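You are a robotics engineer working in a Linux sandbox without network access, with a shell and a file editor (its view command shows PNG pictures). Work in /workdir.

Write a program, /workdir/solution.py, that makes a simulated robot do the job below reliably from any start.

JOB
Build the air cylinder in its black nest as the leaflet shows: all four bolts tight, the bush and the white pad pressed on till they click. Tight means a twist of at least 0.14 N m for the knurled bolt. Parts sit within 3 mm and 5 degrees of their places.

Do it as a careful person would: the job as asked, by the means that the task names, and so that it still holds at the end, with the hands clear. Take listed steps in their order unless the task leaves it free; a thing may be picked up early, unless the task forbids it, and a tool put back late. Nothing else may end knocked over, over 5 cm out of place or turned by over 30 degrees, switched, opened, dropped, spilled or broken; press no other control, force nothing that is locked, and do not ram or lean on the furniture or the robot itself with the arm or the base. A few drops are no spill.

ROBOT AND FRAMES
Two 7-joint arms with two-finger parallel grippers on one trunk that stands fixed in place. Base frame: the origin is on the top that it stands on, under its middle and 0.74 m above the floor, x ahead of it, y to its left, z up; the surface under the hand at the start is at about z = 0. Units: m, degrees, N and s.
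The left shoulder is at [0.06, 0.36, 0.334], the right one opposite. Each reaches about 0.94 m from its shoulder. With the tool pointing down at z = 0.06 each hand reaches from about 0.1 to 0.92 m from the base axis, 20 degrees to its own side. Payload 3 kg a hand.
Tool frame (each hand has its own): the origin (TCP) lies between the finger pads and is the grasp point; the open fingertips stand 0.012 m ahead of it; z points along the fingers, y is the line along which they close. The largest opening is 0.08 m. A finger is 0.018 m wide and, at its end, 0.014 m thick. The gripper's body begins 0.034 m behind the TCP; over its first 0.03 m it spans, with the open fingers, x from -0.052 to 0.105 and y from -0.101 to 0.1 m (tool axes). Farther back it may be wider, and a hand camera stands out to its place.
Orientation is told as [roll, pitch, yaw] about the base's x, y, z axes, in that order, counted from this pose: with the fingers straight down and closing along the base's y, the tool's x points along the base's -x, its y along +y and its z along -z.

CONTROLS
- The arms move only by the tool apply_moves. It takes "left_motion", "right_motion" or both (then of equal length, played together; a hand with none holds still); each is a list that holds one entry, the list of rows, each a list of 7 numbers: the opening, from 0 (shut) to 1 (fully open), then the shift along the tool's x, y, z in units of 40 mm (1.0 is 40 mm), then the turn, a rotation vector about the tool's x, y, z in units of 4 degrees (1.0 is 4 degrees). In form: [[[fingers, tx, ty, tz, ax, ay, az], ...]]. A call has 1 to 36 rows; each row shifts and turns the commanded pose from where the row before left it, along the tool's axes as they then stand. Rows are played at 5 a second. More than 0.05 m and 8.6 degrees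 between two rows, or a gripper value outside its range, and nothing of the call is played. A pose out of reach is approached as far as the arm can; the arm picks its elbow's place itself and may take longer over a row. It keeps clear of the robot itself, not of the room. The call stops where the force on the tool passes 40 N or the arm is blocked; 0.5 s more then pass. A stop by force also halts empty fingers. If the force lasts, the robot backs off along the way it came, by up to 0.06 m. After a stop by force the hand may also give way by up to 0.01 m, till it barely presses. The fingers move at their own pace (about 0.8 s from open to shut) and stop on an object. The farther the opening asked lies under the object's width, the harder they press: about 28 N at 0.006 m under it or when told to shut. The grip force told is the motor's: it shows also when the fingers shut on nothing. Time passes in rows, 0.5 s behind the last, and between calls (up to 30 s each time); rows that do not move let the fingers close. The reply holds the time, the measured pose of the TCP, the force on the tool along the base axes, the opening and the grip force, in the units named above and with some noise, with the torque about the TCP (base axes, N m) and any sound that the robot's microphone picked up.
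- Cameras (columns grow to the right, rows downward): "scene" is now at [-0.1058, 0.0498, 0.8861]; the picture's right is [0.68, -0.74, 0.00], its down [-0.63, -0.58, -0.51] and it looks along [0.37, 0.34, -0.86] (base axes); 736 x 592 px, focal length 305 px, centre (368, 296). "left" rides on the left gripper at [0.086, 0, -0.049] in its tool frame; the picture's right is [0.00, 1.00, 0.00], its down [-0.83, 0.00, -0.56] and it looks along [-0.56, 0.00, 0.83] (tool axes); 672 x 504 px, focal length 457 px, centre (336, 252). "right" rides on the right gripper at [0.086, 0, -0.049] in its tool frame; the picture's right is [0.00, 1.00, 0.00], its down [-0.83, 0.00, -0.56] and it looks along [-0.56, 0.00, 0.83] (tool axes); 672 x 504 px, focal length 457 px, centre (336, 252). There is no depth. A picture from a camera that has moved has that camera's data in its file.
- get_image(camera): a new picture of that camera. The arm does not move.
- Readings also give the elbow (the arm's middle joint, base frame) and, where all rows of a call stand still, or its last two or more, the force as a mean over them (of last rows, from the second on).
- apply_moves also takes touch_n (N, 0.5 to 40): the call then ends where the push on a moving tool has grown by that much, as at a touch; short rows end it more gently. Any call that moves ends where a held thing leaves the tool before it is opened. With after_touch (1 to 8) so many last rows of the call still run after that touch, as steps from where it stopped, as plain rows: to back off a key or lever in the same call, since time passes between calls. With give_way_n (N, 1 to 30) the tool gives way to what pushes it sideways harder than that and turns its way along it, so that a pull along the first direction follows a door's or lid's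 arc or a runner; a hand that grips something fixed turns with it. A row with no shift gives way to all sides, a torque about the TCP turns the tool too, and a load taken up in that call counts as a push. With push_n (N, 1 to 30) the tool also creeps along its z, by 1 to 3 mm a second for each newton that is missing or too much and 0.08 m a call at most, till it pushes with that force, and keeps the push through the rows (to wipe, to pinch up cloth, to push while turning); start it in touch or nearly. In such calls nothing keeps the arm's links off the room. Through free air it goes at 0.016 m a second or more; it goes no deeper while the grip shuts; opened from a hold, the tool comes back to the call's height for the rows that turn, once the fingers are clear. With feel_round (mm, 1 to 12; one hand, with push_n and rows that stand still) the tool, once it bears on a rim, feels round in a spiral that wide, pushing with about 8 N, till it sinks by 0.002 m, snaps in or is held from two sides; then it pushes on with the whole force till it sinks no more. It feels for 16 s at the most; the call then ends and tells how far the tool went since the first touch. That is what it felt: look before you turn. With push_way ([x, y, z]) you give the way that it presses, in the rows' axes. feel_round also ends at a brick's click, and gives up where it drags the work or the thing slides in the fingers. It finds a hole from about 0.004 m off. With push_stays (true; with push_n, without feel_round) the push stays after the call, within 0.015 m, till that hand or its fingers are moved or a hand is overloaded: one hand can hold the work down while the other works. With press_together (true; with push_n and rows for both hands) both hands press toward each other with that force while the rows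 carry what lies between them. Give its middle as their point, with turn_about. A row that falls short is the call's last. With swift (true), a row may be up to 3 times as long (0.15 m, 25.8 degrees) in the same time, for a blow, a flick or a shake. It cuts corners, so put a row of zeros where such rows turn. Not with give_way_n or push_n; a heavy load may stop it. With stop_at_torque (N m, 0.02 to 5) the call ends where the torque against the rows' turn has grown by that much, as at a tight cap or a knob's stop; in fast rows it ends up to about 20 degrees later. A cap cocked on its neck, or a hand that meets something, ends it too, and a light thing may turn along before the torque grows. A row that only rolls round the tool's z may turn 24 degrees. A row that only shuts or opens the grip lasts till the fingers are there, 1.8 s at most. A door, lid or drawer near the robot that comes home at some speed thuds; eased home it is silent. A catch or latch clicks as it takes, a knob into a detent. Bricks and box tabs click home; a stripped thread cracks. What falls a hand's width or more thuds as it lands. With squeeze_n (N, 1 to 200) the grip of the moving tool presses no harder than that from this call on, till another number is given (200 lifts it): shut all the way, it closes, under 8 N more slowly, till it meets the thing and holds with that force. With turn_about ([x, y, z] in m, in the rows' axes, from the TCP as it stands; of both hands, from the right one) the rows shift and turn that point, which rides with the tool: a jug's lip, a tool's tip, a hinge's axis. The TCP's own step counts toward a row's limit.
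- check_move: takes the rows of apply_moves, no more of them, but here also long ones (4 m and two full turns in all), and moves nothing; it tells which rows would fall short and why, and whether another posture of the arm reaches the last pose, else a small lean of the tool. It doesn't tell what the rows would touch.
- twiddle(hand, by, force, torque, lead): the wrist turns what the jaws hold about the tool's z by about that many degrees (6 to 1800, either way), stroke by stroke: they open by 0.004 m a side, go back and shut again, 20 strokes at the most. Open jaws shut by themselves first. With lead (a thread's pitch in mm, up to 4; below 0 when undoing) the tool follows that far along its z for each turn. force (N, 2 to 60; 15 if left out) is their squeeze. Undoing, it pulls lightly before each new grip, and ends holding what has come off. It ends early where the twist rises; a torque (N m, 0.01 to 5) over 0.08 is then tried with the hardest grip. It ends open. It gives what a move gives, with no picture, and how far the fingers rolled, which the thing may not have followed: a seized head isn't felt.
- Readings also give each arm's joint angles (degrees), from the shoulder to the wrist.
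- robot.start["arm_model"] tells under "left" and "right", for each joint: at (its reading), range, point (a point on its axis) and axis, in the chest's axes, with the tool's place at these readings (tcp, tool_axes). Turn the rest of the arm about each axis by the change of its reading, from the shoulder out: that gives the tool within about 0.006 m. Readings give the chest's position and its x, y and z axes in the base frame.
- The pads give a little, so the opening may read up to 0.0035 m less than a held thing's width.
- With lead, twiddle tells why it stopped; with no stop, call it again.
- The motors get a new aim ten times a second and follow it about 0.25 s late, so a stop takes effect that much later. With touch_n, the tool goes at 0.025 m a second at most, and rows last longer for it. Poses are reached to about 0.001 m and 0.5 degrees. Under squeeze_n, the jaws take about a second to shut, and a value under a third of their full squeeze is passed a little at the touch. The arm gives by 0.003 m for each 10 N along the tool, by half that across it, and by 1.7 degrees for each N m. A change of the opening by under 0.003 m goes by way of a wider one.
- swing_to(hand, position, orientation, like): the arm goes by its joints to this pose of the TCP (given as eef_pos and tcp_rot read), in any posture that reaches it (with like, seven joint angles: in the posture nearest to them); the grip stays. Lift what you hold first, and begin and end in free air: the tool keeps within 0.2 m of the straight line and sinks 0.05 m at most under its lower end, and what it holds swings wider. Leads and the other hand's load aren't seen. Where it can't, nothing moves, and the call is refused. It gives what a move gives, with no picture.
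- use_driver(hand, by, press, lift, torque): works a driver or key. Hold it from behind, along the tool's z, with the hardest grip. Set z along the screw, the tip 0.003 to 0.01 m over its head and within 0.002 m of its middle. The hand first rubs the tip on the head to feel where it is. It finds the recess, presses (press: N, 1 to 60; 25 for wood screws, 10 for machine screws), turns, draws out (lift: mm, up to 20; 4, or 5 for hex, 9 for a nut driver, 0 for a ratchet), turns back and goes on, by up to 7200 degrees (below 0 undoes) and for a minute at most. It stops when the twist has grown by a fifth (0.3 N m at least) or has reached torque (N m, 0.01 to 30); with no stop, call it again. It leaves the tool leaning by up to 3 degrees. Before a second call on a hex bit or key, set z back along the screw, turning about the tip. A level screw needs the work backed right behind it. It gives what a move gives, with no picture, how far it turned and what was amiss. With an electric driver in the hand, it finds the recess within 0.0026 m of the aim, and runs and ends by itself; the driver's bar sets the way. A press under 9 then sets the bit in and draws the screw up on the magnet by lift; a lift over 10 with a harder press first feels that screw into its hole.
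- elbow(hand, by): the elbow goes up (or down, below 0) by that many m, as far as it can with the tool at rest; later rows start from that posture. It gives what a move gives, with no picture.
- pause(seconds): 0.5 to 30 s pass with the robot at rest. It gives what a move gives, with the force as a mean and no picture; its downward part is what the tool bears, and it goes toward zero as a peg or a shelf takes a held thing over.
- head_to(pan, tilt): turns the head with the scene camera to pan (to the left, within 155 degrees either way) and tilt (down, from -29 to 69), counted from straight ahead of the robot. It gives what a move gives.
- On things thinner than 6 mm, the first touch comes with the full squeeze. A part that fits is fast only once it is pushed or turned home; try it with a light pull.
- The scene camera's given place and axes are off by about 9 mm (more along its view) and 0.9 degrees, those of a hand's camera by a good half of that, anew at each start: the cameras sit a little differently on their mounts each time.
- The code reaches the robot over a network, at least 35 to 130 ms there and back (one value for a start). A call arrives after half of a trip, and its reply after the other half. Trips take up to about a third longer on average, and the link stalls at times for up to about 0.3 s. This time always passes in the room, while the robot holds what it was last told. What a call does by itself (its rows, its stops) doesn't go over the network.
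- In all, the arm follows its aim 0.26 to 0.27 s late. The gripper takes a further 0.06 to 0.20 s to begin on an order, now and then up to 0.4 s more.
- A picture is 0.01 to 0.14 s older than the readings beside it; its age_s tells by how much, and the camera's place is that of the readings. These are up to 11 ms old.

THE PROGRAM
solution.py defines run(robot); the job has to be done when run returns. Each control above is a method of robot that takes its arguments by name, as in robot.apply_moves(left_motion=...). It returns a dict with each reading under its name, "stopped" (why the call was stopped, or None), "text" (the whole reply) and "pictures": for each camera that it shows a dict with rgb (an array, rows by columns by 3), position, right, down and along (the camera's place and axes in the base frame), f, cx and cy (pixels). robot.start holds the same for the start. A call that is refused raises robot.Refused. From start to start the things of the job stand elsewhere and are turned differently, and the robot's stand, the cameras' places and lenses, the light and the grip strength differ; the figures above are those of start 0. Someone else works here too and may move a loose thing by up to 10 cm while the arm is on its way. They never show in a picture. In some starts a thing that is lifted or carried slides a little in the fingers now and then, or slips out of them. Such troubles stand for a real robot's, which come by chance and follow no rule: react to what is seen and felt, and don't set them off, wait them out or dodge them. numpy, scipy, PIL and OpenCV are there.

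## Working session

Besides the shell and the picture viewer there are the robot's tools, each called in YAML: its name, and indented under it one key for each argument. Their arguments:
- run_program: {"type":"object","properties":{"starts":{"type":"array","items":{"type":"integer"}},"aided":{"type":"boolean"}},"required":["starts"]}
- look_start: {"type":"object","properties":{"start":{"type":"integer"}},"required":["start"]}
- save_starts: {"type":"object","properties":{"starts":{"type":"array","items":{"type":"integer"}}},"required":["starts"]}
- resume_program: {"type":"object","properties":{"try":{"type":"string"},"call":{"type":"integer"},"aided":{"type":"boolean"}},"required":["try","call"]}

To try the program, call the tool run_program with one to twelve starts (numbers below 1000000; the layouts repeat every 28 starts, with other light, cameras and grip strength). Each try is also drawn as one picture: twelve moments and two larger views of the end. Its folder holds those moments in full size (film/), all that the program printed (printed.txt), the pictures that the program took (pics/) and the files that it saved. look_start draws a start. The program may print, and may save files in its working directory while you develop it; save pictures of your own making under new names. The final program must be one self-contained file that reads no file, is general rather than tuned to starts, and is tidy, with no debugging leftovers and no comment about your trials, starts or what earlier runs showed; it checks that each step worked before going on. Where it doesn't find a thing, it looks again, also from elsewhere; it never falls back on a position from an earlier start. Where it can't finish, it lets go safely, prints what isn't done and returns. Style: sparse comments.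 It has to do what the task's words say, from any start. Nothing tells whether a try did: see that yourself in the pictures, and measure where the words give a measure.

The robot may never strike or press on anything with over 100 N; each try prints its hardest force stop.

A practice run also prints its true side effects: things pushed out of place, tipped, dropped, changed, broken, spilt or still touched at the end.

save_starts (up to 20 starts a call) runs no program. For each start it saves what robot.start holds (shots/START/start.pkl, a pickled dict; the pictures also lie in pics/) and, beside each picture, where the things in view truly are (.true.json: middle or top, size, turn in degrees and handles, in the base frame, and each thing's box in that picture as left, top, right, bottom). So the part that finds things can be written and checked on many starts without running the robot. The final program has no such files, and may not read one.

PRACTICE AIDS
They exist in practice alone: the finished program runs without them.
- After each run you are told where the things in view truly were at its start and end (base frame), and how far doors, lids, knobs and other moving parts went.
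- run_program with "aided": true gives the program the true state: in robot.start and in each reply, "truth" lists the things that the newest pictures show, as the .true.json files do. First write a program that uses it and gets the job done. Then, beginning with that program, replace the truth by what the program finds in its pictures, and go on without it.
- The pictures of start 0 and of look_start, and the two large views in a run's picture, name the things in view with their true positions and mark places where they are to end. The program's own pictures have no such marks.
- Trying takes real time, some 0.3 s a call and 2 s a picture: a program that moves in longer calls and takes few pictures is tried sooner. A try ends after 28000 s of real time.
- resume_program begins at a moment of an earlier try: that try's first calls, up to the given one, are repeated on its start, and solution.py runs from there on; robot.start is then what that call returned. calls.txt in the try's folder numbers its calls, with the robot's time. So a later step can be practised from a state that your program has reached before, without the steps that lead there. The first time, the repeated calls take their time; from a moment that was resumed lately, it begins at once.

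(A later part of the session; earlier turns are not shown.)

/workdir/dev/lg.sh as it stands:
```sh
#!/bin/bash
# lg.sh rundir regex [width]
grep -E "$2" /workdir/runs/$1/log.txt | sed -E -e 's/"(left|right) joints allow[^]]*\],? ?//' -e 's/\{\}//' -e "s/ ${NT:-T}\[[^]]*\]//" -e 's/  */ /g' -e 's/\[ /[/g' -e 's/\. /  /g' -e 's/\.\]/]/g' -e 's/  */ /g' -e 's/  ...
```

View /workdir/runs/033_start295/film.png

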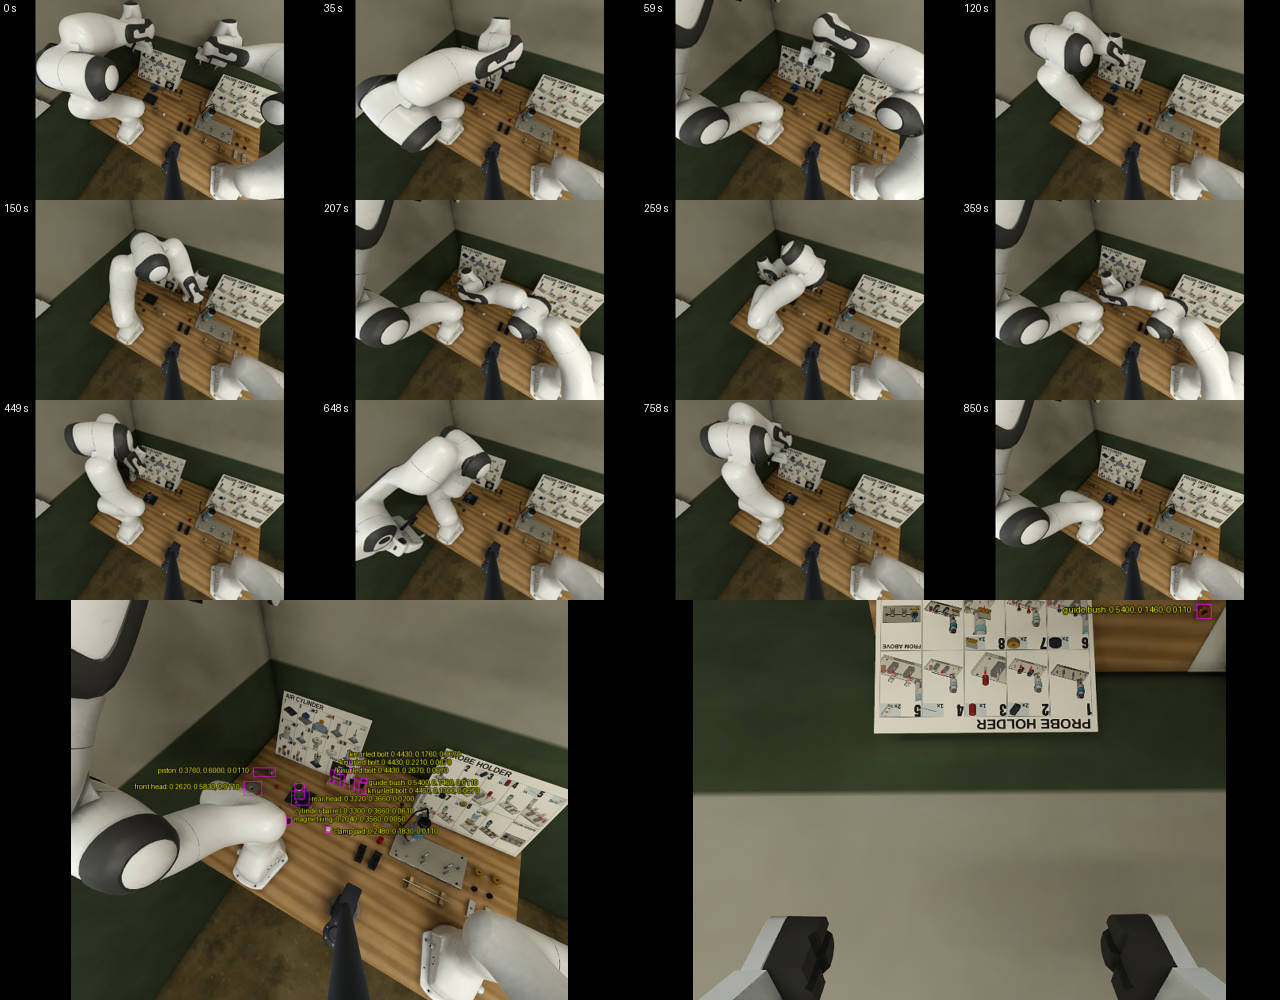

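View /workdir/runs/033_start296/film.png

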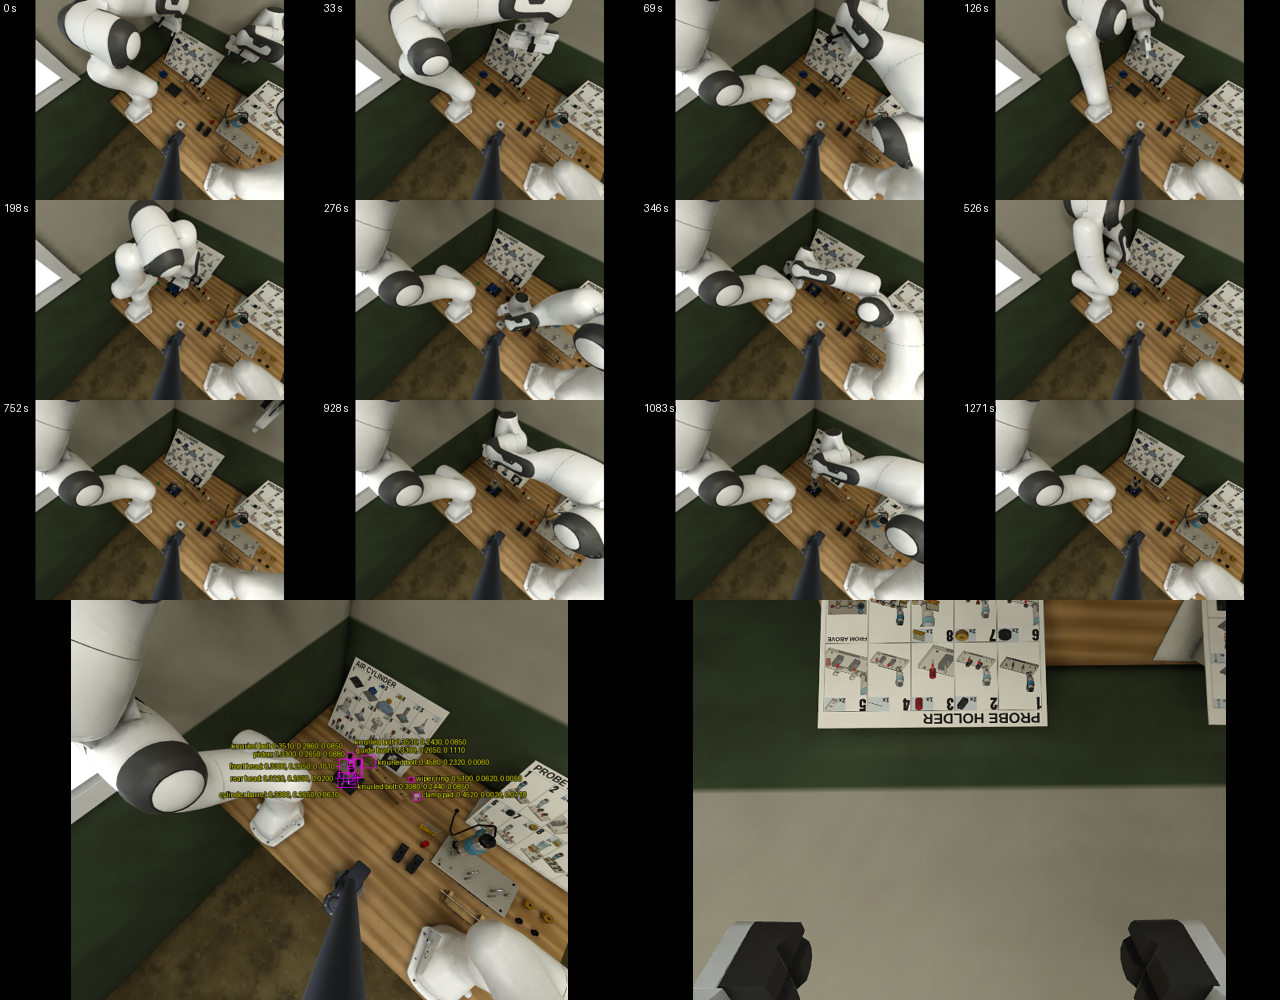

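```bash
cd /workdir && cat src/50_find.py; cat dev/sr.py; dev/lg.sh 033_start296 "SEARCHED|TROUBLE|>> " 220 | head -30
```

```text
# ---------------------------------------------------------------- finding things

# Each kind's colour, the height in mm at which its outline is sought, and the yaws to try.
LOOKS = {
    "leaflet": ("light", 3, np.arange(-10, 11)),
    "nest": ("dark", 7, np.arange(-90, 90, 6)),
    "rear head": ("blue", 23, np.arange(0, 90, 6)),
    "front head": ("light", 21, np.arange(0, 90, 6)),
    "bolt": ("dark", 121, [0]),
    "cushion ring": ("yellow", 9, [0]),
    "wiper ring": ("red", 8, [0]),
    "spring": ("green", 30, [0]),
    "bush": ("copper", 20, [0]),
    "magnet ring": ("dark", 8, [0]),
    "pad": ("light", 20, [0]),
    "barrel": ("light", 69, [0]),
    "piston": ("light", 13, [0]),
}
BOLT_FOOT, BOLT_HEAD = 6 * MM, 0.114
CELL, COARSE = 1.5 * MM, 2.5 * MM


def unhidden(view, ignored):
    """Pixels that show neither the robot nor one of some things."""
    mask = view.open_pixels()
    for thing in ignored:
        points = thing.balls()[:, :3]
        points += 3 * MM * unit(points - thing.middle)
        if thing.kind == "leaflet":
            face = grid((0, 1.01), (-0.51, 0.52), 0.034)[..., [0, 1, 0]].reshape(-1, 3)
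            points = thing.at + face * (LEAFLET_LEAN * LEAFLET_HEIGHT, LEAFLET_WIDTH, LEAFLET_HEIGHT) @ thing.axes.T
        points = points[(points - view.eye) @ view.axes[:, 2] > 0.02]
        if len(points):
            cv2.fillConvexPoly(mask, cv2.convexHull(np.int32(view.project(points))), 0)
    return mask


def colour_share(views, name, points, ignored=()):
    """The share of the views that have the colour at each point."""
    total, count = np.zeros((2, *points.shape[:-1]), np.float32)
    for view in views:
        pixels = view.project(points)
        shown = view.sample(unhidden(view, ignored), pixels, cv2.INTER_NEAREST)
        total += shown * view.sample(view.colour(name), pixels)
        count += shown
    return total / np.maximum(count, min(len(views), 3) / 2 + 0.5)


def stencil(kind, yaw):
    """Weights that add up a colour inside the kind's outline and take it off around the outline."""
    shape = SHAPES[kind]
    reach = (int(shape.radius / CELL) + 5) * CELL
    points = grid((-reach, reach + CELL / 2), (-reach, reach + CELL / 2), CELL, LOOKS[kind][1] * MM) @ rz(yaw)
    face, outline = shape.holds(points), shape.bodies[0].holds(points, 0)
    around = ndimage.binary_dilation(outline, iterations=4) & ~outline
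    return np.float32(face / face.sum() - around / around.sum())


def candidates(kind, views, xs, ys, leaflets, others, count=3):
    """Places within a range where a standing thing of that kind seems to be, as (merit, thing), best first."""
    (colour, height, yaws), foot = LOOKS[kind], BOLT_FOOT * (kind == "bolt")
    points = grid(xs, ys, CELL, foot + height * MM)
    share = colour_share(views, colour, points, leaflets)
    response, best_yaw = np.zeros((2, *share.shape))
    for yaw in yaws:
        this = cv2.filter2D(share, -1, stencil(kind, yaw))
        best_yaw[this > response] = yaw
        response = np.maximum(response, this)
    for other in others:
        response[other.shape.bodies[0].holds(other.local(points) * (1, 1, 0), 5 * MM)] = 0
    found = []
    while len(found) < count and response.max() > 0.12:
        peak = np.unravel_index(response.argmax(), response.shape)
        turns = {"nest": (0, 180), "rear head": (0, 90, 180, 270)}.get(kind, (0,))
        guesses = [standing(kind, points[peak], best_yaw[peak] + turn, foot) for turn in turns]
        if kind == "rear head":
            port = MM * grid((-41, -31), (-4, 4.1), 1, 15)
            guesses = [max(guesses, key=lambda head: -colour_share(views, "wood", head.at + port @ head.axes.T).mean()
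                           - colour_share(views, "blue", head.at + port @ head.axes.T).mean())]
        doubts = level(3 * MM, (yaws[1] - yaws[0]) * 0.7 if len(yaws) > 1 else 0)
        thing, contrast = max((fit(guess, views, doubts, others) for guess in guesses), key=lambda pair: pair[1])
        found.append((response[peak] * contrast ** 2, thing))
        response[norm((points - thing.at)[..., :2]) < 1.5 * thing.shape.radius] = 0
    return sorted(found, key=lambda pair: -pair[0])


class Haze:
    """How much of a kind's colour the views have at each point of the space over a part of the table."""

    def __init__(self, kind, views, xs, ys, room, others):
        self.part, colour = standing(kind, (0, 0)), LOOKS[kind][0]
        self.thickest = {"bolt": BOLT_HEAD * UP, "piston": 0.007 * UP}.get(kind, self.part.middle)
        levels = np.outer(np.arange(0, 0.17, COARSE), UP)
        self.points = np.float32(grid(xs, ys, COARSE))[:, :, None] + np.float32(levels)
        alike = [other for other in others if other.kind in LOOKS and LOOKS[other.kind][0] == colour]
        slabs = [colour_share(views, colour, slab, [*room.leaflets, *alike]) for slab in batches(self.points, 24)]
        self.share = ndimage.gaussian_filter(np.concatenate(slabs) ** 2, 0.8)
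        self.lumps = ndimage.gaussian_filter(self.share, 0.4 * self.part.shape.radius / COARSE)
        dense = self.lumps >= min(0.12, self.lumps.max())
        self.lumps[dense] *= np.hstack([room.gap(some, 0) > 0 for some in batches(self.points[dense, None], 5000)])

    def peaks(self, height=None):
        lumps = self.lumps * (np.abs(self.points[..., 2] - height) <= COARSE / 2 if height else 1)
        for _ in range(3):
            if lumps.max() > max(0.4 * self.lumps.max(), 0.12):
                peak = self.points[np.unravel_index(lumps.argmax(), lumps.shape)]
                lumps[norm(self.points[:, :, 0, :2] - peak[:2]) < 2 * self.part.shape.radius] = 0
                yield vec(peak[:2], height or peak[2])

    def mean_share(self, points):
        cells = np.moveaxis(points - self.points[0, 0, 0], -1, 0) / COARSE
        return ndimage.map_coordinates(self.share, cells, order=0).mean(-1) * (cells[2].min(-1) >= -1)

    def poses(self, axes, height=None):
        """Poses with some of those axes, well apart, in which most of the part lies in its colour."""
        shape = self.part.shape
        body = np.array(shape.bodies[0].rims() if shape.is_square else self.part.balls())[:, :3] - self.thickest
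        body = body[np.linspace(0, len(body) - 1, 30).astype(int)] @ axes.swapaxes(1, 2)
        steps = np.linspace(-0.6, 0.6, 11 if height else 5) * shape.radius
        for peak in self.peaks(height):
            anchors = peak + np.array(list(itertools.product(steps, steps, [0] if height else steps)))
            merit = np.array([self.mean_share(anchor + body) for anchor in anchors])
            enough = max(0.7 * merit.max(), 0.15)
            for _ in range(9):
                i, j = np.unravel_index(merit.argmax(), merit.shape)
                if merit[i, j] > enough:
                    yield Thing(self.part.kind, anchors[i] - axes[j] @ self.thickest, axes[j])
                merit[:, axes[:, :, 2] @ axes[j, :, 2] > 0.9] = 0


def stripe(view, heads, axes):
    """How much a view shows, where each bolt's shaft would be, an even stripe that differs from both its sides."""
    points = heads[:, None] - np.linspace(0.025, 0.1, 7)[:, None] * axes[:, None]
    aside = 5.5 * MM * unit(np.cross(axes, heads - view.eye))[:, None]
    left, middle, right = (view.sample(view.tones, view.project(points + side * aside)) for side in (-1, 0, 1))
    across, along = np.minimum(norm(middle - left), norm(middle - right)), norm(np.diff(middle, axis=1))
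    return (across / (across + 1)).mean(1) - (along / (along + 2)).mean(1)


def leaning_bolts(views, xs, ys, room):
    """Poses, well apart, with one end low, the head where it is dark and the shaft along a stripe."""
    random, found = np.random.default_rng(), []
    points = (grid(xs, ys, 5 * MM)[:, :, None] + np.outer(np.arange(0.009, 0.12, 5 * MM), UP)).reshape(-1, 1, 3)
    heads = [some[colour_share(views, "dark", some, room.leaflets) > 0.6] for some in batches(points, 30000)]
    heads = (head for head in random.permutation(np.vstack(heads)) if room.gap(head[None], 0) > 5 * MM)
    directions = unit(random.normal(size=(12000, 3)))
    for head in itertools.islice(heads, 1500):
        tips = head[2] - BOLT_HEAD * directions[:, 2]
        axes = directions[(tips > -MM) & (tips < (0.1 if head[2] < 0.02 else 0.014))]
        merit = sum(stripe(view, head[None], axes) for view in views)
        found += [(merit[k], np.linspace(head - BOLT_HEAD * axes[k], head, 8)) for k in np.argsort(-merit)[:5]]
    kept = []
    for _, shaft in sorted(found, key=lambda pair: -pair[0]):
        if len(kept) < 8 and all(norm(shaft - other).max() > 0.012 for other in kept) and room.gap(shaft, 0) > -MM:
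            kept.append(shaft)
    return [Thing("bolt", shaft[0], turn_onto(UP, shaft[-1] - shaft[0])) for shaft in kept]


def fallen_tilts(kind):
    return {LYING_TILT[kind], *([] if kind in (*REVERSIBLE, "piston", "bolt") else [90.0, 180.0])}


def fallen_candidates(kind, views, xs, ys, room, others):
    """Poses in which a part seems to lie on the table, or to stand or lean on other things; each with a weight."""
    haze, shape = Haze(kind, views, xs, ys, room, others), SHAPES[kind]
    pace = np.degrees(6 * MM / norm(haze.part.balls()[:, :3] - haze.thickest).max())
    yaws = rz(np.arange(0, 360, pace / 2))
    spins = rz(np.arange(0, 360 if kind == "rear head" else 1, 90))
    for tilt in fallen_tilts(kind):
        for pose in haze.poses(yaws @ ry(tilt), resting(kind, (0, 0), 0, tilt).at[2] + haze.thickest @ ry(tilt)[2]):
            doubts = twists(rz(pose.yaw).T[:2] * [[4 * MM + 0.05 * shape.height], [4 * MM]], [1.5 * pace * UP])
            yield from ((fit(replace(pose, axes=pose.axes @ spin), views, doubts, others)[0], 1.0) for spin in spins)
    for pose in haze.poses(yaws):
        doubts = twists(MM * np.diag([4, 4, 10]), [pace * UP] * shape.is_square)
        yield from ((fit(replace(pose, axes=pose.axes @ spin), views, doubts, others, 4)[0], 0.9) for spin in spins)
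    leans = (yaws[::2, None] @ ry(np.linspace(0, 180, int(180 / pace) + 2))).reshape(-1, 3, 3)
    for pose in leaning_bolts(views, xs, ys, room) if kind == "bolt" else haze.poses(leans):
        shifts = pose.axes.T * [[4 * MM], [4 * MM], [4 * MM + 0.05 * shape.height]]
        doubts = twists(shifts, 1.2 * pace * pose.axes.T[:2 + shape.is_square])
        yield fit(fit(pose, views, doubts, others, 5)[0], views, doubts / 2, others, 5)[0], 0.8


def evidence(thing, views, others):
    """How much speaks for a pose, and the mean contrast of its edges."""
    seen = [Edges(thing, view, others) for view in views]
    contrast = np.sqrt(np.hstack([0, *[edges.nearest(np.zeros(len(edges.points)), 1.0)[1] for edges in seen]]))
    return (contrast - 0.2).sum(), contrast.sum() / (len(contrast) + 20)


def settled(thing):
    """The same pose, made exact where it is close to standing upright or to resting on the table."""
    axis = -thing.axis if thing.kind in REVERSIBLE and thing.tilt > 90 else thing.axis
    yaw = thing.yaw if abs(axis[2]) > 0.99 else np.degrees(np.arctan2(axis[1], axis[0]))
    for tilt in (0.0, *fallen_tilts(thing.kind)):
        rest = resting(thing.kind, thing.middle, yaw, tilt)
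        rise, lean = norm(rest.middle - thing.middle), norm(rest.axis - axis) * thing.size
        if rise + lean * (0.4 if thing.floor < -MM else 1) < 4 * MM:
            return rest
    tilt = 0.0 if axis[2] > 0.99 else np.degrees(np.arctan2(norm(axis[:2]), axis[2]))
    pose = resting(thing.kind, thing.middle, yaw, tilt)
    return pose.shifted(thing.middle - pose.middle)


def sighting(kind, views, centre, reach, room, others, seats):
    """The likeliest pose of a part near a place, with the contrast of its edges."""
    xs, ys = centre[:2, None] + (-reach, reach)
    upright = candidates(kind, views, xs, ys, room.leaflets, others)
    found = [(thing, 1.0) for _, thing in upright] + list(fallen_candidates(kind, views, xs, ys, room, others))
    found = [(thing, weight) for thing, weight in found if not thing.clashes(others)]
    found += [(fit(seat, views, level(3 * MM), others)[0], 1.2) for seat in seats]
    if not found:
        return None, 0.0
    best = max(found, key=lambda pair: evidence(pair[0], views, others)[0] * pair[1])[0]
    return settled(best), evidence(best, views, others)[1]


def is_gone(thing, view, others):
    """Whether the view shows bare wood where the thing should be."""
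    reach = thing.shape.radius
    face = grid((-reach, reach), (-reach, reach), reach / 8, LOOKS[thing.kind][1] * MM)
    points = thing.at + face[thing.shape.holds(face)] @ thing.axes.T
    shown = view.shows(points)
    for other in others:
        shown[shown] = ~other.hides(points[shown], view.eye)
    return (shown.mean() > 0.7 and view.sample(view.colour("wood"), view.project(points[shown])).mean() > 0.7
            and fit(thing, [view], level(1.5 * MM), others)[1] < 0.22)


def table_edge(views):
    """How far to the left the table's wood is seen to go."""
    points = grid((0.1, 0.45), (0.4, 1.0), 2 * MM)
    wood = sum(view.sample(view.colour("wood") * view.open_pixels(), view.project(points)) > 0.8 for view in views)
    rows = np.count_nonzero(wood, 0) > 20
    return points[0, np.argmin(np.append(rows, False)) - 1, 1] if rows[0] else 0.0


def clutter_heights(views, room):
    """For each cell of the table, how high things without a model may reach: up to where wood shows behind."""
    points = grid(*np.c_[FIELD_FROM, FIELD_TO][:2], VOXEL)
    woods = [np.uint8(view.colour("wood") > 0.5) * view.open_pixels() for view in views]
    woods = [cv2.erode(cv2.medianBlur(wood, 3), np.ones((5, 5))) for wood in woods]
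    free = np.array([sum(view.sample(wood, view.project(points + z * UP), cv2.INTER_NEAREST)
                         for view, wood in zip(views, woods)) for z in np.arange(0, LEAFLET_HEIGHT, VOXEL)]) > 0
    heights = np.argmax(np.concatenate([free[:-2] & free[1:-1] & free[2:], np.ones_like(free[:1])]), 0) * VOXEL
    unseen = sum(view.sample(unhidden(view, room.leaflets), view.project(points), cv2.INTER_NEAREST)
                 * view.shows(points + 3 * VOXEL * UP) for view in views) < 2
    x, y = points[..., 0], points[..., 1]
    gap = room.including(ARM_FEET).gap(points[..., None, :], 0)
    heights[unseen | (gap < 0.012) | (x < 0.03) | (y > room.left_wall - 0.04)] = 0
    heights[(gap < 0.05) & ~ndimage.binary_opening(heights > 0, np.ones((2, 2)))] = 0
    for leaflet in room.leaflets:
        heights[unseen & (x > leaflet.at[0]) & (y < leaflet.at[1] - LEAFLET_WIDTH - 0.05)] = LEAFLET_HEIGHT
    return heights


def clutter_field(heights):
    """Distances to the clutter. Tall things are given more room, as leads may hang from them."""
    tall = ndimage.grey_dilation(ndimage.grey_opening(heights * (heights > 0.15), size=3), size=7)
    levels = np.arange(FIELD_FROM[2], FIELD_TO[2], VOXEL)
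    taken = levels < np.maximum(heights, tall)[..., None]
    return np.float32((ndimage.distance_transform_edt(~taken) - 0.6) * VOXEL)


# sr.py run k [groups]: replays the k-th search's sightings
exec(open('/workdir/dev/chain.py').read())
def replay(run,k,groups=2,ims=None,V=None,size=330):
    V=V or rec(run)[0]; a=searches(run)[k]; job=job_of(a[7]); part=Thing(*a[1]); others=[Thing(*o) for o in a[3]]
    room=job.base.including(ARM_FEET+blocks_of(others)); step=next(s for s in STEPS if s.name==a[6]); seat=job.place_of(step,step.seat); tr=a[5]
    out=[]
    for g in batches(a[2],3)[:groups]:
        views=[V[i] for i in g]
        A=sum(np.eye(3)-np.outer(v.axes[:,2],v.axes[:,2]) for v in views); c=np.linalg.solve(A+1e-9*np.eye(3),sum((np.eye(3)-np.outer(v.axes[:,2],v.axes[:,2]))@v.eye for v in views))
        far=norm(views[0].eye-c)>.295
        t0=time.time(); f,con=sighting(part.kind,views,c,.23 if far else .03+part.size,room,others,[seat]*(part.kind==step.kind))
        print(run,k,part.kind,g,'far' if far else 'near',(c*1000).round(),f and ((f.middle*1000).round(),round(f.tilt),round(f.yaw)),round(con,2),tr and (vec(tr['centre'])*1000,tr['tilt'],tr['yaw']),round(time.time()-t0),flush=True)
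        out.append((views,f,con,others,room))
        if ims is not None:
            for v in views: ims.append(label(crop(v,[f or standing(part.kind,tr['centre'])],others,size,2.,centre=vec(tr['centre']) if tr else None),f'{run[9:]} {v.id} {con:.2f}'))
    return out
if __name__=='__main__' and len(sys.argv)>1:
    ims=[]
    for s in sys.argv[1:]:
        r,k,g=s.split(':'); replay(r,int(k),int(g),ims,size=260)
    sheet(ims,6)
>> take stance rear head left rise 70 [388.9 428.7 25.7] [0 18 -93.8] q[99 55 -78 162 76 38 -143] cost 2.9 held [-2.5 0 13.6]
>> put rear head stance rear head left rise 45 [332.3 265.4 33.7] [0 18 0] q[112 32 -83 160 55 51 -23] cost 2.4 held [-2.5 0 13.6]
>> confirm rear head 
>> take stance cushion ring left rise 23 [241.2 506.8 16.9] [0 -6 97.5] q[-7 15 -10 161 134 -5 -53] cost 6.4 held [0.3 0 12]
>> set_down stance cushion ring left rise 70 [240.6 44.3 16.9] [0 -6 127.5] q[51 4 9 159 0 23 -173] cost 0.7 held [0.3 0 12]
>> take stance cushion ring right rise 70 [240.2 44.2 17] [0 0 -127.5] q[67 12 -1 148 1 20 -167] cost 0.2 held [0 0 12]
>> put cushion ring stance cushion ring right rise 38 [330.4 265.3 45.6] [0 0 22.5] q[68 42 -2 96 2 43 43] cost 0.2 held [0 0 12]
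>> press cushion ring
>> confirm cushion ring 
>> take stance barrel right rise 70 [196.7 400.6 62.1] [0 -30 165] q[49 66 44 63 -10 62 -89] cost 2.7 held [13.1 0 23.8]
>> put barrel stance barrel right rise 41 [330.9 265.7 88.1] [0 -30 -127.6] q[62 62 5 49 2 99 -167] cost 1.5 held [13.1 0 23.8]
>> confirm barrel 
>> take stance piston right rise 70 [446.6 261.5 100] [0 0 -135] q[58 43 -0 79 0 58 -167] cost 0.1 held [0 0 44]
>> put piston stance piston right rise 99 [329.3 265 132] [0 0 60] q[66 29 1 94 -0 58 7] cost 0.2 held [0 0 44]
>> confirm piston 
>> take stance bolt left rise 70 [423.2 186.7 127.3] [0 12 -67.5] q[31 -8 -3 148 -10 49 -32] cost 0.8 held [-11.5 0 59.2]
>> rake magnet ring [105.2 484.6 0] yaw -0.0 stance bolt left rise 70 [172.8 485.3 78.6] [46.7 45.9 64.7] q[-36 -2 8 161 -17 82 28] cost 2.3 held [-11.5 0 59.2]
>> set_down stance bolt left rise 70 [423.1 186.8 128.3] [-0.1 9.9 -67.3] q[19 -9 9 149 -7 47 -35] cost 0.4 held [-9.8 0.2 60.5]
!! TROUBLE in set_down the bolt has left the fingers
>> recover magnet ring [197.6 484.3 0] yaw -0.0 magnet ring
>> search magnet ring [197.6 484.3 0] yaw -0.0 magnet ring
>> SEARCHED magnet ring [197.7 484.2 0] yaw -0.0 tilt 0 middle [197.7 484.2 4.6] from [197.6 484.3 4.6] None [382, 388, 393]
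>> recover bolt [423.5 248.2 67.2] yaw -52.2 lean [2.8 -3.5] magnet ring
>> search bolt [423.5 248.2 67.2] yaw -52.2 lean [2.8 -3.5] magnet ring
>> SEARCHED bolt [470.3 291.7 2.9] yaw -101.2 lean [-11.1 -56.1] tilt 87 middle [458.5 232 6.3] from [426.5 244.6 128] None [397, 402, 406, 410, 413, 417, 421, 424, 428]
>> take stance magnet ring left rise 70 [203.2 484.2 15.4] [0 42 0] q[82 70 -76 164 56 79 -68] cost 4.9 held [-3.1 0 11.7]
>> put magnet ring stance magnet ring left rise 69 [334.4 262.9 125.4] [-0 42 -37.5] q[23 -5 2 146 -8 80 -8] cost 1.5 held [-3.1 0 11.7]
>> confirm magnet ring 
>> take stance spring right rise 70 [288.4 397.3 35.8] [0 -12 157.5] q[65 63 10 53 3 63 -89] cost 0.9 held [2.6 0 16.4]
>> put spring stance spring right rise 95 [329.8 265.5 119.8] [0 -12 82.5] q[66 25 0 105 5 38 -20] cost 1.3 held [2.6 0 16.4]
```

```bash
cd /workdir && cat src/40_view.py; cat dev/lib.py
```

```text
# ---------------------------------------------------------------- pictures

LENS_DOUBT = vec(4 * MM, 4 * MM, 7 * MM, 0.4, 0.4, 0.4)
FINGER = MM * np.array([[x, y, z] for x in (-11, 11) for y, z in ((-2, 13), (15, 13), (-2, -22), (29, -22))])
WOOD_TINT = vec(0.25, -0.44, 4.5)
COLOURS = {
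    "wood": [((-0.1, 0.11), (-0.24, 0.17), (-1.3, 0.8)), ((0, 0.18), (-0.42, 0), (-1.4, -0.35))],
    "blue": ((-3, -0.55), (0.6, 3), (-3, 3)),
    "yellow": ((-0.15, 0.12), (-3, -0.55), (-1, 3)),
    "green": ((-3, -0.3), (-3, -0.04), (-1.6, 3)),
    "copper": [((0.11, 0.45), (-0.8, -0.15), (-1.6, 3)), ((-0.2, 0.2), (-0.45, -0.09), (0.2, 3))],
    "red": ((0.45, 3), (-0.1, 1), (-3, 3)),
    "light": ((-0.36, -0.13), (0.2, 0.6), (-0.45, 3)),
    "dark": ((-0.36, -0.09), (0.18, 0.65), (-4, -0.3)),
    "black": ((-3, 3), (-3, 3), (-9, -1.7)),
}


def grid(xs, ys, step, z=0.0):
    x, y = np.meshgrid(np.arange(*xs, step), np.arange(*ys, step), indexing="ij")
    return np.stack([x, y, np.full_like(x, z)], -1)


class View:
    """A hand camera's picture. Its lens, shared by all that camera's views, holds the mount's error:
    a shift and a turn in the camera's axes."""

    def __init__(self, picture, lens, opening, balls):
        self.rgb = np.ascontiguousarray(picture["rgb"])
        self.tones = np.sqrt(np.float32(self.rgb) + 10)
        self.given_at = vec(picture["position"])
        self.given_axes = turned(turn_of(np.transpose([picture[k] for k in ("right", "down", "along")])))
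        self.f, self.centre = picture["f"], vec(picture["cx"], picture["cy"]) - 0.5
        self.lens, self.opening, self.balls = lens, opening, balls
        self.tool = self.given_axes @ CAMERA_AXES.T
        self.tcp = self.given_at - self.tool @ CAMERA_AT

    @property
    def eye(self):
        return self.given_at + self.given_axes @ self.lens[:3]

    @property
    def axes(self):
        return self.given_axes @ turned(self.lens[3:])

    def project(self, points):
        seen = (points - self.eye) @ self.axes
        return seen[..., :2] / np.maximum(seen[..., 2:], MM) * self.f + self.centre

    def rays(self, pixels):
        axes = self.axes
        return unit((pixels - self.centre) / self.f @ axes[:, :2].T + axes[:, 2])

    def sample(self, image, pixels, smooth=cv2.INTER_LINEAR):
        rows = np.float32(pixels).reshape(len(pixels), -1, 2)
        return cv2.remap(image, rows, None, smooth).reshape(pixels.shape[:-1] + image.shape[2:])

    def open_pixels(self, depth=np.inf, fingers=False):
        """Where the robot is not in the way of what lies that far off."""
        mask = np.zeros(self.rgb.shape[:2], np.uint8)
        mask[2:-2, 2:-2] = 1
        for side in () if fingers else (1, -1):
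            corners = self.tcp + (FINGER + vec(0, self.opening / 2, 0)) * vec(1, side, 1) @ self.tool.T
            cv2.fillConvexPoly(mask, cv2.convexHull(np.int32(self.project(corners).round())), 0)
        eye, axes = self.eye, self.axes
        around = np.linspace(0, 2 * np.pi, 16)[:, None]
        offsets, radii = self.balls[:, :3] - eye, self.balls[:, 3]
        for ball in self.balls[(offsets @ axes[:, 2] > radii) & (norm(offsets) - radii < depth)]:
            u = unit(np.cross(ball[:3] - eye, axes[:, 0]))
            v = unit(np.cross(ball[:3] - eye, u))
            outline = self.project(ball[:3] + ball[3] * (u * np.cos(around) + v * np.sin(around)))
            cv2.fillConvexPoly(mask, np.int32(np.clip(outline, -3e4, 3e4)), 0)
        return mask

    def shows(self, points):
        return self.sample(self.open_pixels(), self.project(points), cv2.INTER_NEAREST) > 0

    @cached_property
    def tints(self):
        """Logarithms of red over green, blue over green and green, counted from the table's wood."""
        spots = grid((0.1, 0.42), (-0.55, 0.55), 0.005).reshape(-1, 3)
        logs = np.log(cv2.GaussianBlur(np.float32(self.rgb), (0, 0), 0.7) + 8)
        tints = logs[..., [0, 2, 1]] - logs[..., 1:2] * np.float32([1, 1, 0])
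        seen = self.sample(tints, self.project(spots))[self.shows(spots)]
        seen = np.vstack([seen, tints[::40, ::40].reshape(-1, 3)])
        return tints - np.float32(np.median([WOOD_TINT, *seen[norm((seen - WOOD_TINT)[:, :2]) < 0.2]], 0))

    def colour(self, name):
        """How well each pixel has that colour, from 0 to 1."""
        shares = []
        for low, high in np.float32(COLOURS[name]).reshape(-1, 3, 2).swapaxes(1, 2):
            inside = np.minimum(self.tints - low, high - self.tints) / np.float32([0.05, 0.1, 0.3])
            shares.append(np.minimum(np.minimum(inside[..., 0], inside[..., 1]), inside[..., 2]))
        return np.clip(np.max(shares, 0) + 0.5, 0, 1)

    @cached_property
    def coils(self):
        """The spring as a filled outline."""
        green = self.colour("green")
        count, labels = cv2.connectedComponents(cv2.dilate(np.uint8(green > 0.5), np.ones((5, 5))))
        filled = np.zeros(self.rgb.shape, np.float32)
        for k in range(1, count):
            cv2.fillConvexPoly(filled, cv2.convexHull(np.argwhere((labels == k) & (green > 0.5))[:, ::-1]), (9, 9, 9))
        return cv2.GaussianBlur(filled, (0, 0), 1)

    @cached_property
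    def features(self):
        grey = np.uint8(255 * (cv2.cvtColor(self.rgb, cv2.COLOR_RGB2GRAY) / 255) ** 0.7)
        mask = cv2.erode(self.open_pixels(), np.ones((15, 15)))
        points, looks = cv2.SIFT_create(1200, enable_precise_upscale=True).detectAndCompute(grey, mask)
        return np.array([point.pt for point in points]), looks


# ---------------------------------------------------------------- fitting shapes to edges

PROBE = 0.5
COIL_GRAIN = 0.7 * MM


class Edges:
    """The visible edge points of a thing in a view, with the picture's contrast across each of them.
    Offsets count in grains: pixels, or for the spring's rough outline, a length."""

    def __init__(self, thing, view, others=(), reach=0.0):
        eye = view.eye
        points, directions = thing.edges(eye)
        mask = view.open_pixels(norm(thing.middle - eye) + thing.size, fingers=thing.kind == "pads")
        keep = view.sample(mask, view.project(points), cv2.INTER_NEAREST) > 0
        for other in {thing, *others}:
            keep[keep] = ~other.hides(points[keep], eye)
        self.thing, self.view, self.points = thing, view, points[keep]
        self.pixels = view.project(self.points)
        along = unit(view.project(self.points + 0.1 * MM * directions[keep]) - self.pixels)
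        self.across = along[:, ::-1] * (1, -1)
        pixel = norm(thing.middle - eye) / view.f
        self.grain = max(COIL_GRAIN / pixel * (thing.kind == "spring"), 1)
        self.count = int(reach / pixel / self.grain / PROBE) + 8
        self.contrast = np.zeros((len(self.points), 2 * self.count + 1))
        if len(self.points):
            steps = np.arange(-self.count, self.count + 1)[:, None] * PROBE * self.grain
            line = self.pixels[:, None] + steps * self.across[:, None]
            image = view.coils if thing.kind == "spring" else view.tones
            colour = np.mean([view.sample(image, line + k * along[:, None]) for k in (-1.2, 0, 1.2)], 0)
            slope = norm(ndimage.gaussian_filter1d(colour, 0.6 / PROBE, axis=1, order=1)) / PROBE
            shown = ndimage.minimum_filter1d(view.sample(mask, line, cv2.INTER_NEAREST), 5, axis=1)
            self.contrast = shown * slope / (slope + 1.0)

    def slopes(self, twists):
        """How far each point goes across its edge under each twist of the thing."""
        arms = self.points - self.thing.middle
        shifts = twists[:, None, :3] + np.cross(np.radians(twists[:, None, 3:]), arms)
        moves = self.view.project(self.points + 0.01 * shifts) - self.pixels
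        return (moves * self.across).sum(-1).T / 0.01 / self.grain

    def support(self, offsets):
        """Summed contrast for each column of offsets."""
        index = np.clip(np.round(offsets / PROBE).astype(int) + self.count, 0, 2 * self.count)
        return np.take_along_axis(self.contrast, index, 1).sum(0)

    def nearest(self, offsets, width):
        """The offset of the edge that the picture shows near each given one, and its weight."""
        left, here, right = self.contrast[:, :-2], self.contrast[:, 1:-1], self.contrast[:, 2:]
        bend = np.minimum(left - 2 * here + right, -1e-9)
        places = (np.arange(1 - self.count, self.count) + (left - right) / bend / 2) * PROBE
        weight = (here > left) * (here >= right) * here ** 2 / (1 + ((places - offsets[:, None]) / width) ** 2) ** 2
        best = np.arange(len(weight)), weight.argmax(1)
        return places[best], weight[best]


def twists(shifts=(), turns=()):
    return np.array([vec(shift, 0, 0, 0) for shift in shifts] + [vec(0, 0, 0, turn) for turn in turns])


def level(shift, turn=0.0):
    """The ways in which a standing thing may be off."""
    return twists(shift * np.eye(3)[:2], [turn * UP] * bool(turn))


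def fit(thing, views, doubts, others=(), searched=3):
    """The thing where its edges match the pictures best, and their mean contrast there.

    Doubts are twists that span how far it may be off; the first few are searched through."""
    spans = norm(doubts[:, :3]) + np.radians(norm(doubts[:, 3:])) * thing.size
    seen = [Edges(thing, view, others, norm(spans)) for view in views]
    seen = [edges for edges in seen if len(edges.points) > 8]
    if not seen:
        return thing, 0.0
    slopes = [edges.slopes(doubts) for edges in seen]
    pixels = np.percentile(np.abs(np.vstack(slopes)), 90, axis=0)[:searched]
    counts = np.ceil(pixels / max(0.7, (np.prod(2 * pixels + 1) / 15000) ** (1 / len(pixels)))).astype(int)
    axes = [np.linspace(-1, 1, 2 * n + 1) for n in counts] + [[0.0]] * (len(doubts) - len(counts))
    trials = np.reshape(np.meshgrid(*axes), (len(doubts), -1)).T
    support = [sum(edges.support(J @ some.T) for edges, J in zip(seen, slopes)) for some in batches(trials, 1000)]
    x = trials[np.hstack(support).argmax()]
    for _ in range(2):
        guess = thing.moved(x @ doubts)
        seen = [Edges(guess, edges.view, others, 0) for edges in seen]
        slopes = [edges.slopes(doubts) for edges in seen]
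        J, step = np.vstack(slopes), np.zeros(len(x))
        for width in (2.0, 1.5, 1.2, 1.0, 1.0):
            found, weight = np.hstack([edges.nearest(part @ step, width) for edges, part in zip(seen, slopes)])
            step = np.linalg.solve(J.T * weight @ J + np.eye(len(x)), J.T * weight @ found - x)
        x = x + step
    return thing.moved(x @ doubts), float(np.sqrt(weight).sum() / max(len(weight), 1))


def swivelled(bolt, view):
    """A held bolt, turned between the pads to where its bright thread shows."""
    across = view.tool[:, 1]
    face = 2.9 * unit(np.cross(np.cross(bolt.axis, view.eye - bolt.at), bolt.axis))
    points = bolt.at - view.tcp + MM * (face + grid((-9, 32), (-4, 4.1), 1.0)[..., :2] @ [bolt.axis, across])
    turns = turned(np.outer(np.arange(-15, 15, 0.25), across))
    light = view.sample(view.tones, view.project(view.tcp + points @ turns[:, None]))[..., 2].max(-1)
    merit = light[:, 10:-10].mean(1) - np.maximum(light[:, :9].mean(1), light[:, -9:].mean(1))
    return bolt.shifted(-view.tcp).carried(view.tcp, turns[merit.argmax()].T)


def fit_held(held, view, others):
    """A held part as a view shows it. It counts as having slid only if that matches clearly better."""
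    def match(guess, shift, turn, handicap):
        doubts = twists([shift * x, shift * z, 0.4 * MM * y], [turn * y, lean * x, 0.4 * z])[[0, 3, 1, 4, 2, 5]]
        doubts[:, :3] += np.cross(np.radians(doubts[:, 3:]), guess.middle - view.tcp)
        seen, contrast = fit(guess, [view], doubts, others, searched=4)
        merits.setdefault(seen, contrast - handicap * (2.5 if held.kind == "spring" else 1))

    (x, y, z), merits = view.tool.T, {}
    tip_shows = held.kind == "bolt" and abs(held.axis @ x) < 0.69
    slack, lean = (1.3, 2.6) if tip_shows else (0.4, 1.2 if held.kind == "piston" else 0.4)
    for freedom in (slack * MM, lean, 0), (4 * MM, 5, 0.08), (9 * MM, 16, 0.14):
        match(held, *freedom)
    for drop in np.arange(4, HOLDS[held.kind][0], 4) * MM:
        match(held.shifted(-drop * UP), 2.5 * MM, 4, 0.1)
    if tip_shows:
        match(swivelled(max(merits, key=merits.get), view), slack * MM, lean, -0.02)
    return max(merits, key=merits.get)


# ---------------------------------------------------------------- calibrating the hand cameras

PAD_DOUBT = MM * np.array([[5], [6], [1.5]])


def pads_in(view):
    """The open fingers' tips and the light stripes beside their pads."""
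    return Thing("pads", view.tcp, view.tool)


def matched_pixels(a, b):
    if min(len(a.features[0]), len(b.features[0])) < 2:
        return np.zeros((2, 0, 2))
    pairs = [(m.queryIdx, m.trainIdx) for m, second in cv2.BFMatcher().knnMatch(a.features[1], b.features[1], k=2)
             if m.distance < 0.75 * second.distance]
    i, j = np.reshape(pairs, (-1, 2)).astype(int).T
    return np.array([a.features[0][i], b.features[0][j]])


def ray_misses(a, b, pixels):
    base, first, second = unit(b.eye - a.eye), a.rays(pixels[0]), b.rays(pixels[1])
    across = np.cross(base, first), np.cross(base, second)
    return (across[0] * second).sum(1) / np.hypot(norm(across[0]), norm(across[1])) * a.f


def adjust(lenses, pairs, scales, marks=()):
    """One round of robust least squares on the lenses."""
    found = [edges.nearest(np.zeros(len(edges.points)), 2.0)[0] for edges in marks]

    def errors(x):
        for lens, values in zip(lenses, x.reshape(-1, 6)):
            lens[:] = values * LENS_DOUBT
        return np.hstack([ray_misses(*pair) for pair in pairs] + [
            ((edges.view.project(edges.points) - edges.pixels) * edges.across).sum(1) - offsets
            for edges, offsets in zip(marks, found)])

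    x = (np.array(lenses) / LENS_DOUBT).ravel()
    error, step = errors(x), np.zeros(len(x))
    J = np.transpose([errors(x + change / 100) - error for change in np.eye(len(x))]) * 100
    for scale in np.repeat(scales, 6):
        weight = 8 * scale ** 2 / (scale ** 2 + (error + J @ step) ** 2) ** 2
        step = -np.linalg.solve(J.T * weight @ J + np.eye(len(x)), J.T * weight @ error + x)
    errors(x + step)


def calibrate(views, lenses):
    """Sets the lenses so that rays to shared features meet and the pads show where they are."""
    pairs = [(a, b, matched_pixels(a, b)) for a, b in itertools.combinations(views, 2) if norm(a.eye - b.eye) > 0.02]
    adjust(lenses, pairs, (12, 6, 3, 1.5))
    adjust(lenses, pairs, (2, 1))
    for lens in lenses:
        lens[:3] += np.median([
            (view.tcp - fit(pads_in(view), [view], twists(PAD_DOUBT * view.given_axes.T))[0].at) @ view.given_axes
            for view in views if view.lens is lens], 0)
    for _ in range(2):
        adjust(lenses, pairs, (2, 1), [Edges(pads_in(view), view) for view in views])


import glob, pickle, time, sys
for _f in sorted(glob.glob('/workdir/src/*.py')): exec(compile(open(_f).read(), _f, 'exec'))
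np.set_printoptions(suppress=True, precision=2, linewidth=170)
NAMES = {'cylinder barrel': 'barrel', 'return spring': 'spring', 'guide bush': 'bush', 'knurled bolt': 'bolt', 'clamp pad': 'pad'}
def rot_of(r, h): return Rotation.from_euler('xyz', r[h + '_tcp_rot'], degrees=True).as_matrix() @ DOWN
_a = np.radians(34.09)
MOUNT0 = np.array([[0, 1, 0], [-np.cos(_a), 0, -np.sin(_a)], [-np.sin(_a), 0, np.cos(_a)]]).T
def truth_things(tl):
    out = []
    for t in tl:
        k = NAMES.get(t['name'], t['name'])
        if k not in SHAPES: continue
        c = np.array(t['centre']); yaw = t['yaw']
        if k == 'rear head': yaw = yaw + 90; c = c + rz(yaw) @ vec(.0075, 0, 0)
        th = standing(k, c, yaw, t['foot_top_z'][0])
        if not any(o.kind == k and norm(o.at - th.at) < .01 for o in out): out.append(th)
    return out
def load(n):
    st, S = pickle.load(open(f'/workdir/data/s{n}.pkl', 'rb'))
    lenses = {h: np.zeros(6) for h in HANDS}; views = []; tl = list(st['truth'])
    for h, p, t, r in S:
        o = HANDS[h == 'left']
        balls = np.vstack([MAST, np.c_[arm_balls(h, np.array(r[h + '_joint angles'])), ARM_R][:len(BALL_R)], np.c_[arm_balls(o, PARKED), ARM_R]])
        v = View(p, lenses[h], r[h + '_width'], balls); v.hand = h; views.append(v); tl += t
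    for h in HANDS:
        b = np.mean([v.tcp - r[h + '_eef_pos'] for v, (g, p, t, r) in zip(views, S) if g == h], 0)
        for v in views:
            if v.hand == h: v.tcp -= b; v.given_at -= b
    return st, views, lenses, truth_things(tl), tl
def crop(view, things, others=(), size=400, pad=1.3, draw=True, centre=None, half=None, gam=.6):
    c = view.project(things[0].middle if centre is None else centre); h = (half or things[0].size * pad) * view.f / ((things[0].middle - view.eye) @ view.axes[:, 2])
    g = np.linspace(-h, h, size); uv = np.stack(np.meshgrid(c[0] - g, c[1] - g), -1)
    im = view.sample(view.rgb, uv, cv2.INTER_CUBIC); im = np.uint8(255 * (im / 255) ** gam)
    if draw:
        for t in things:
            for p in (c + h - Edges(t, view, [o for o in [*others, *things] if o is not t], 0).pixels) / (2 * h) * (size - 1):
                cv2.circle(im, tuple(np.int32(p * 16)), 12, (255, 0, 255), -1, cv2.LINE_AA, 4)
    return im
def sheet(ims, cols, out='/tmp/a.png'):
    ims = list(ims) + [0 * ims[0]] * (-len(ims) % cols)
    cv2.imwrite(out, np.vstack([np.hstack(ims[i:i + cols]) for i in range(0, len(ims), cols)])[..., ::-1])
def label(im, s):
    im = np.ascontiguousarray(im); cv2.putText(im, str(s), (3, 12), 0, .42, (255, 255, 0), 1); return im
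def loadc(n):
    st, views, lenses, things, tl = load(n)
    for h, l in pickle.load(open(f'/workdir/data/cal{n}.pkl', 'rb')).items(): lenses[h][:] = l
    return st, views, lenses, things, tl
def scene(n):
    o = pickle.load(open(f'/workdir/data/det{n}.pkl', 'rb')); T = [standing(k, at, yaw, at[2]) for k, at, yaw in o['known']]
    nest = [t for t in T if t.kind == 'nest'][0]; leaf = min([t for t in T if t.kind == 'leaflet'], key=lambda t: abs(t.at[1] - nest.at[1]))
    T = [t for t in T if t.kind != 'leaflet']; B = np.array([t.at for t in T if t.kind == 'bolt']); d = np.linalg.svd(B - B.mean(0))[2][0]
    T.append(standing('bolt block', B.mean(0), np.degrees(np.arctan2(d[1], d[0]))))
    return Room(o['w'] - .003, leaf.at[0] + LEAFLET_DEPTH, (leaf,)), T
assert np.allclose(MOUNT0, CAMERA_AXES)
def rec(run):
    V, F, L = {}, [], None
    f = open(f'/workdir/runs/{run}/rec.pkl', 'rb')
    while True:
        try: a = pickle.load(f)
        except Exception: break
        if a[0] == 'view': V[a[1]] = a
        elif a[0] == 'fit': F.append(dict(thing=Thing(*a[1]), ids=a[2], doubts=a[3], others=[Thing(*o) for o in a[4]], res=Thing(*a[5]), c=a[6], caller=a[7]))
        elif a[0] == 'lens': L = a[1]
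    class Lazy(dict):
        def __missing__(s, i):
            a = V[i]; v = View(dict(a[2], rgb=cv2.imdecode(a[2]['rgb'], 1)), a[3], a[4], a[5]); v.id = i; v.truth = a[6]; s[i] = v; return v
    Z = Lazy(); Z.ids = list(V); Z.raw = V
    return Z, F, L
def topmap(base, T, title='', balls=None, S=800, y1=None):
    y1 = y1 or base.left_wall + .04
    P = grid((-.08, .6), (y1 - .78, y1), 1 / S)[::-1, ::-1]; im = np.full(P.shape, 235, np.uint8)
    im[P[..., 1] > base.left_wall] = (60, 110, 60)
    im[replace(base, left_wall=9, clutter=None, blocks=(), balls=()).gap(P[..., None, :], 0) < 0] = (200, 200, 255)
    if base.clutter is not None: im[Room(9, 9, clutter=base.clutter, balls=()).gap(P[..., None, :], 0) < 0] = (255, 200, 200)
    im[block_gaps(ARM_FEET, P).min(-1) < 0] = 170
    px = lambda p: (int((y1 - p[1]) * S), int((.6 - p[0]) * S))
    for t in sorted(T, key=lambda t: t.top[2]):
        im[block_gaps(t.blocks(), P).min(-1) < 0] = (int(min(255, t.top[2] * 2000)), 60, 160)
    for t in T:
        if 'bolt' not in t.kind: cv2.putText(im, t.kind[:4], (px(t.at)[0] - 12, px(t.at)[1] - int(t.shape.radius * S * .8) - 3), 0, .4, (0, 0, 0), 1)
    for b in balls if balls is not None else (): cv2.circle(im, px(b), int(b[3] * S), (0, 150, 0), 1)
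    cv2.putText(im, str(title), (40, 20), 0, .6, (0, 0, 0), 2); return im
def scenec(n):
    base, T = scene(n); base.clutter = clutter_field(pickle.load(open(f'/workdir/data/H{n}.pkl', 'rb'))); return base, T
def survey_views(run):
    V,F,L=rec(run); n=pickle.load(open(f'/workdir/runs/{run}/state0.pkl','rb'))['calls']
    lens={'l':np.zeros(6),'r':np.zeros(6)}; vs=[]
    for i in V.ids:
        if i<=n: V[i].hand='l' if V[i].balls[-len(BALL_R),1]>0 else 'r'; V[i].lens=lens[V[i].hand]; vs.append(V[i])
    return vs,lens,L
def pics(run, lo=1, hi=10**9):
    import json
    lens={h:np.zeros(6) for h in HANDS}; out=[]
    balls=np.vstack([MAST]+[np.c_[arm_balls(h,PARKED),ARM_R][:5] for h in HANDS])
    for f in sorted(glob.glob(f'/workdir/runs/{run}/pics/*.json'),key=lambda s:int(s.split('/')[-1].split('_')[0])):
        n,h=f.split('/')[-1][:-5].split('_')
        if lo<=int(n)<=hi and h in HANDS:
            v=View(dict(json.load(open(f)),rgb=cv2.imread(f[:-4]+'png')[...,::-1]),lens[h],.0799,balls); v.id=int(n); v.hand=h; out.append(v)
    return out,lens
```

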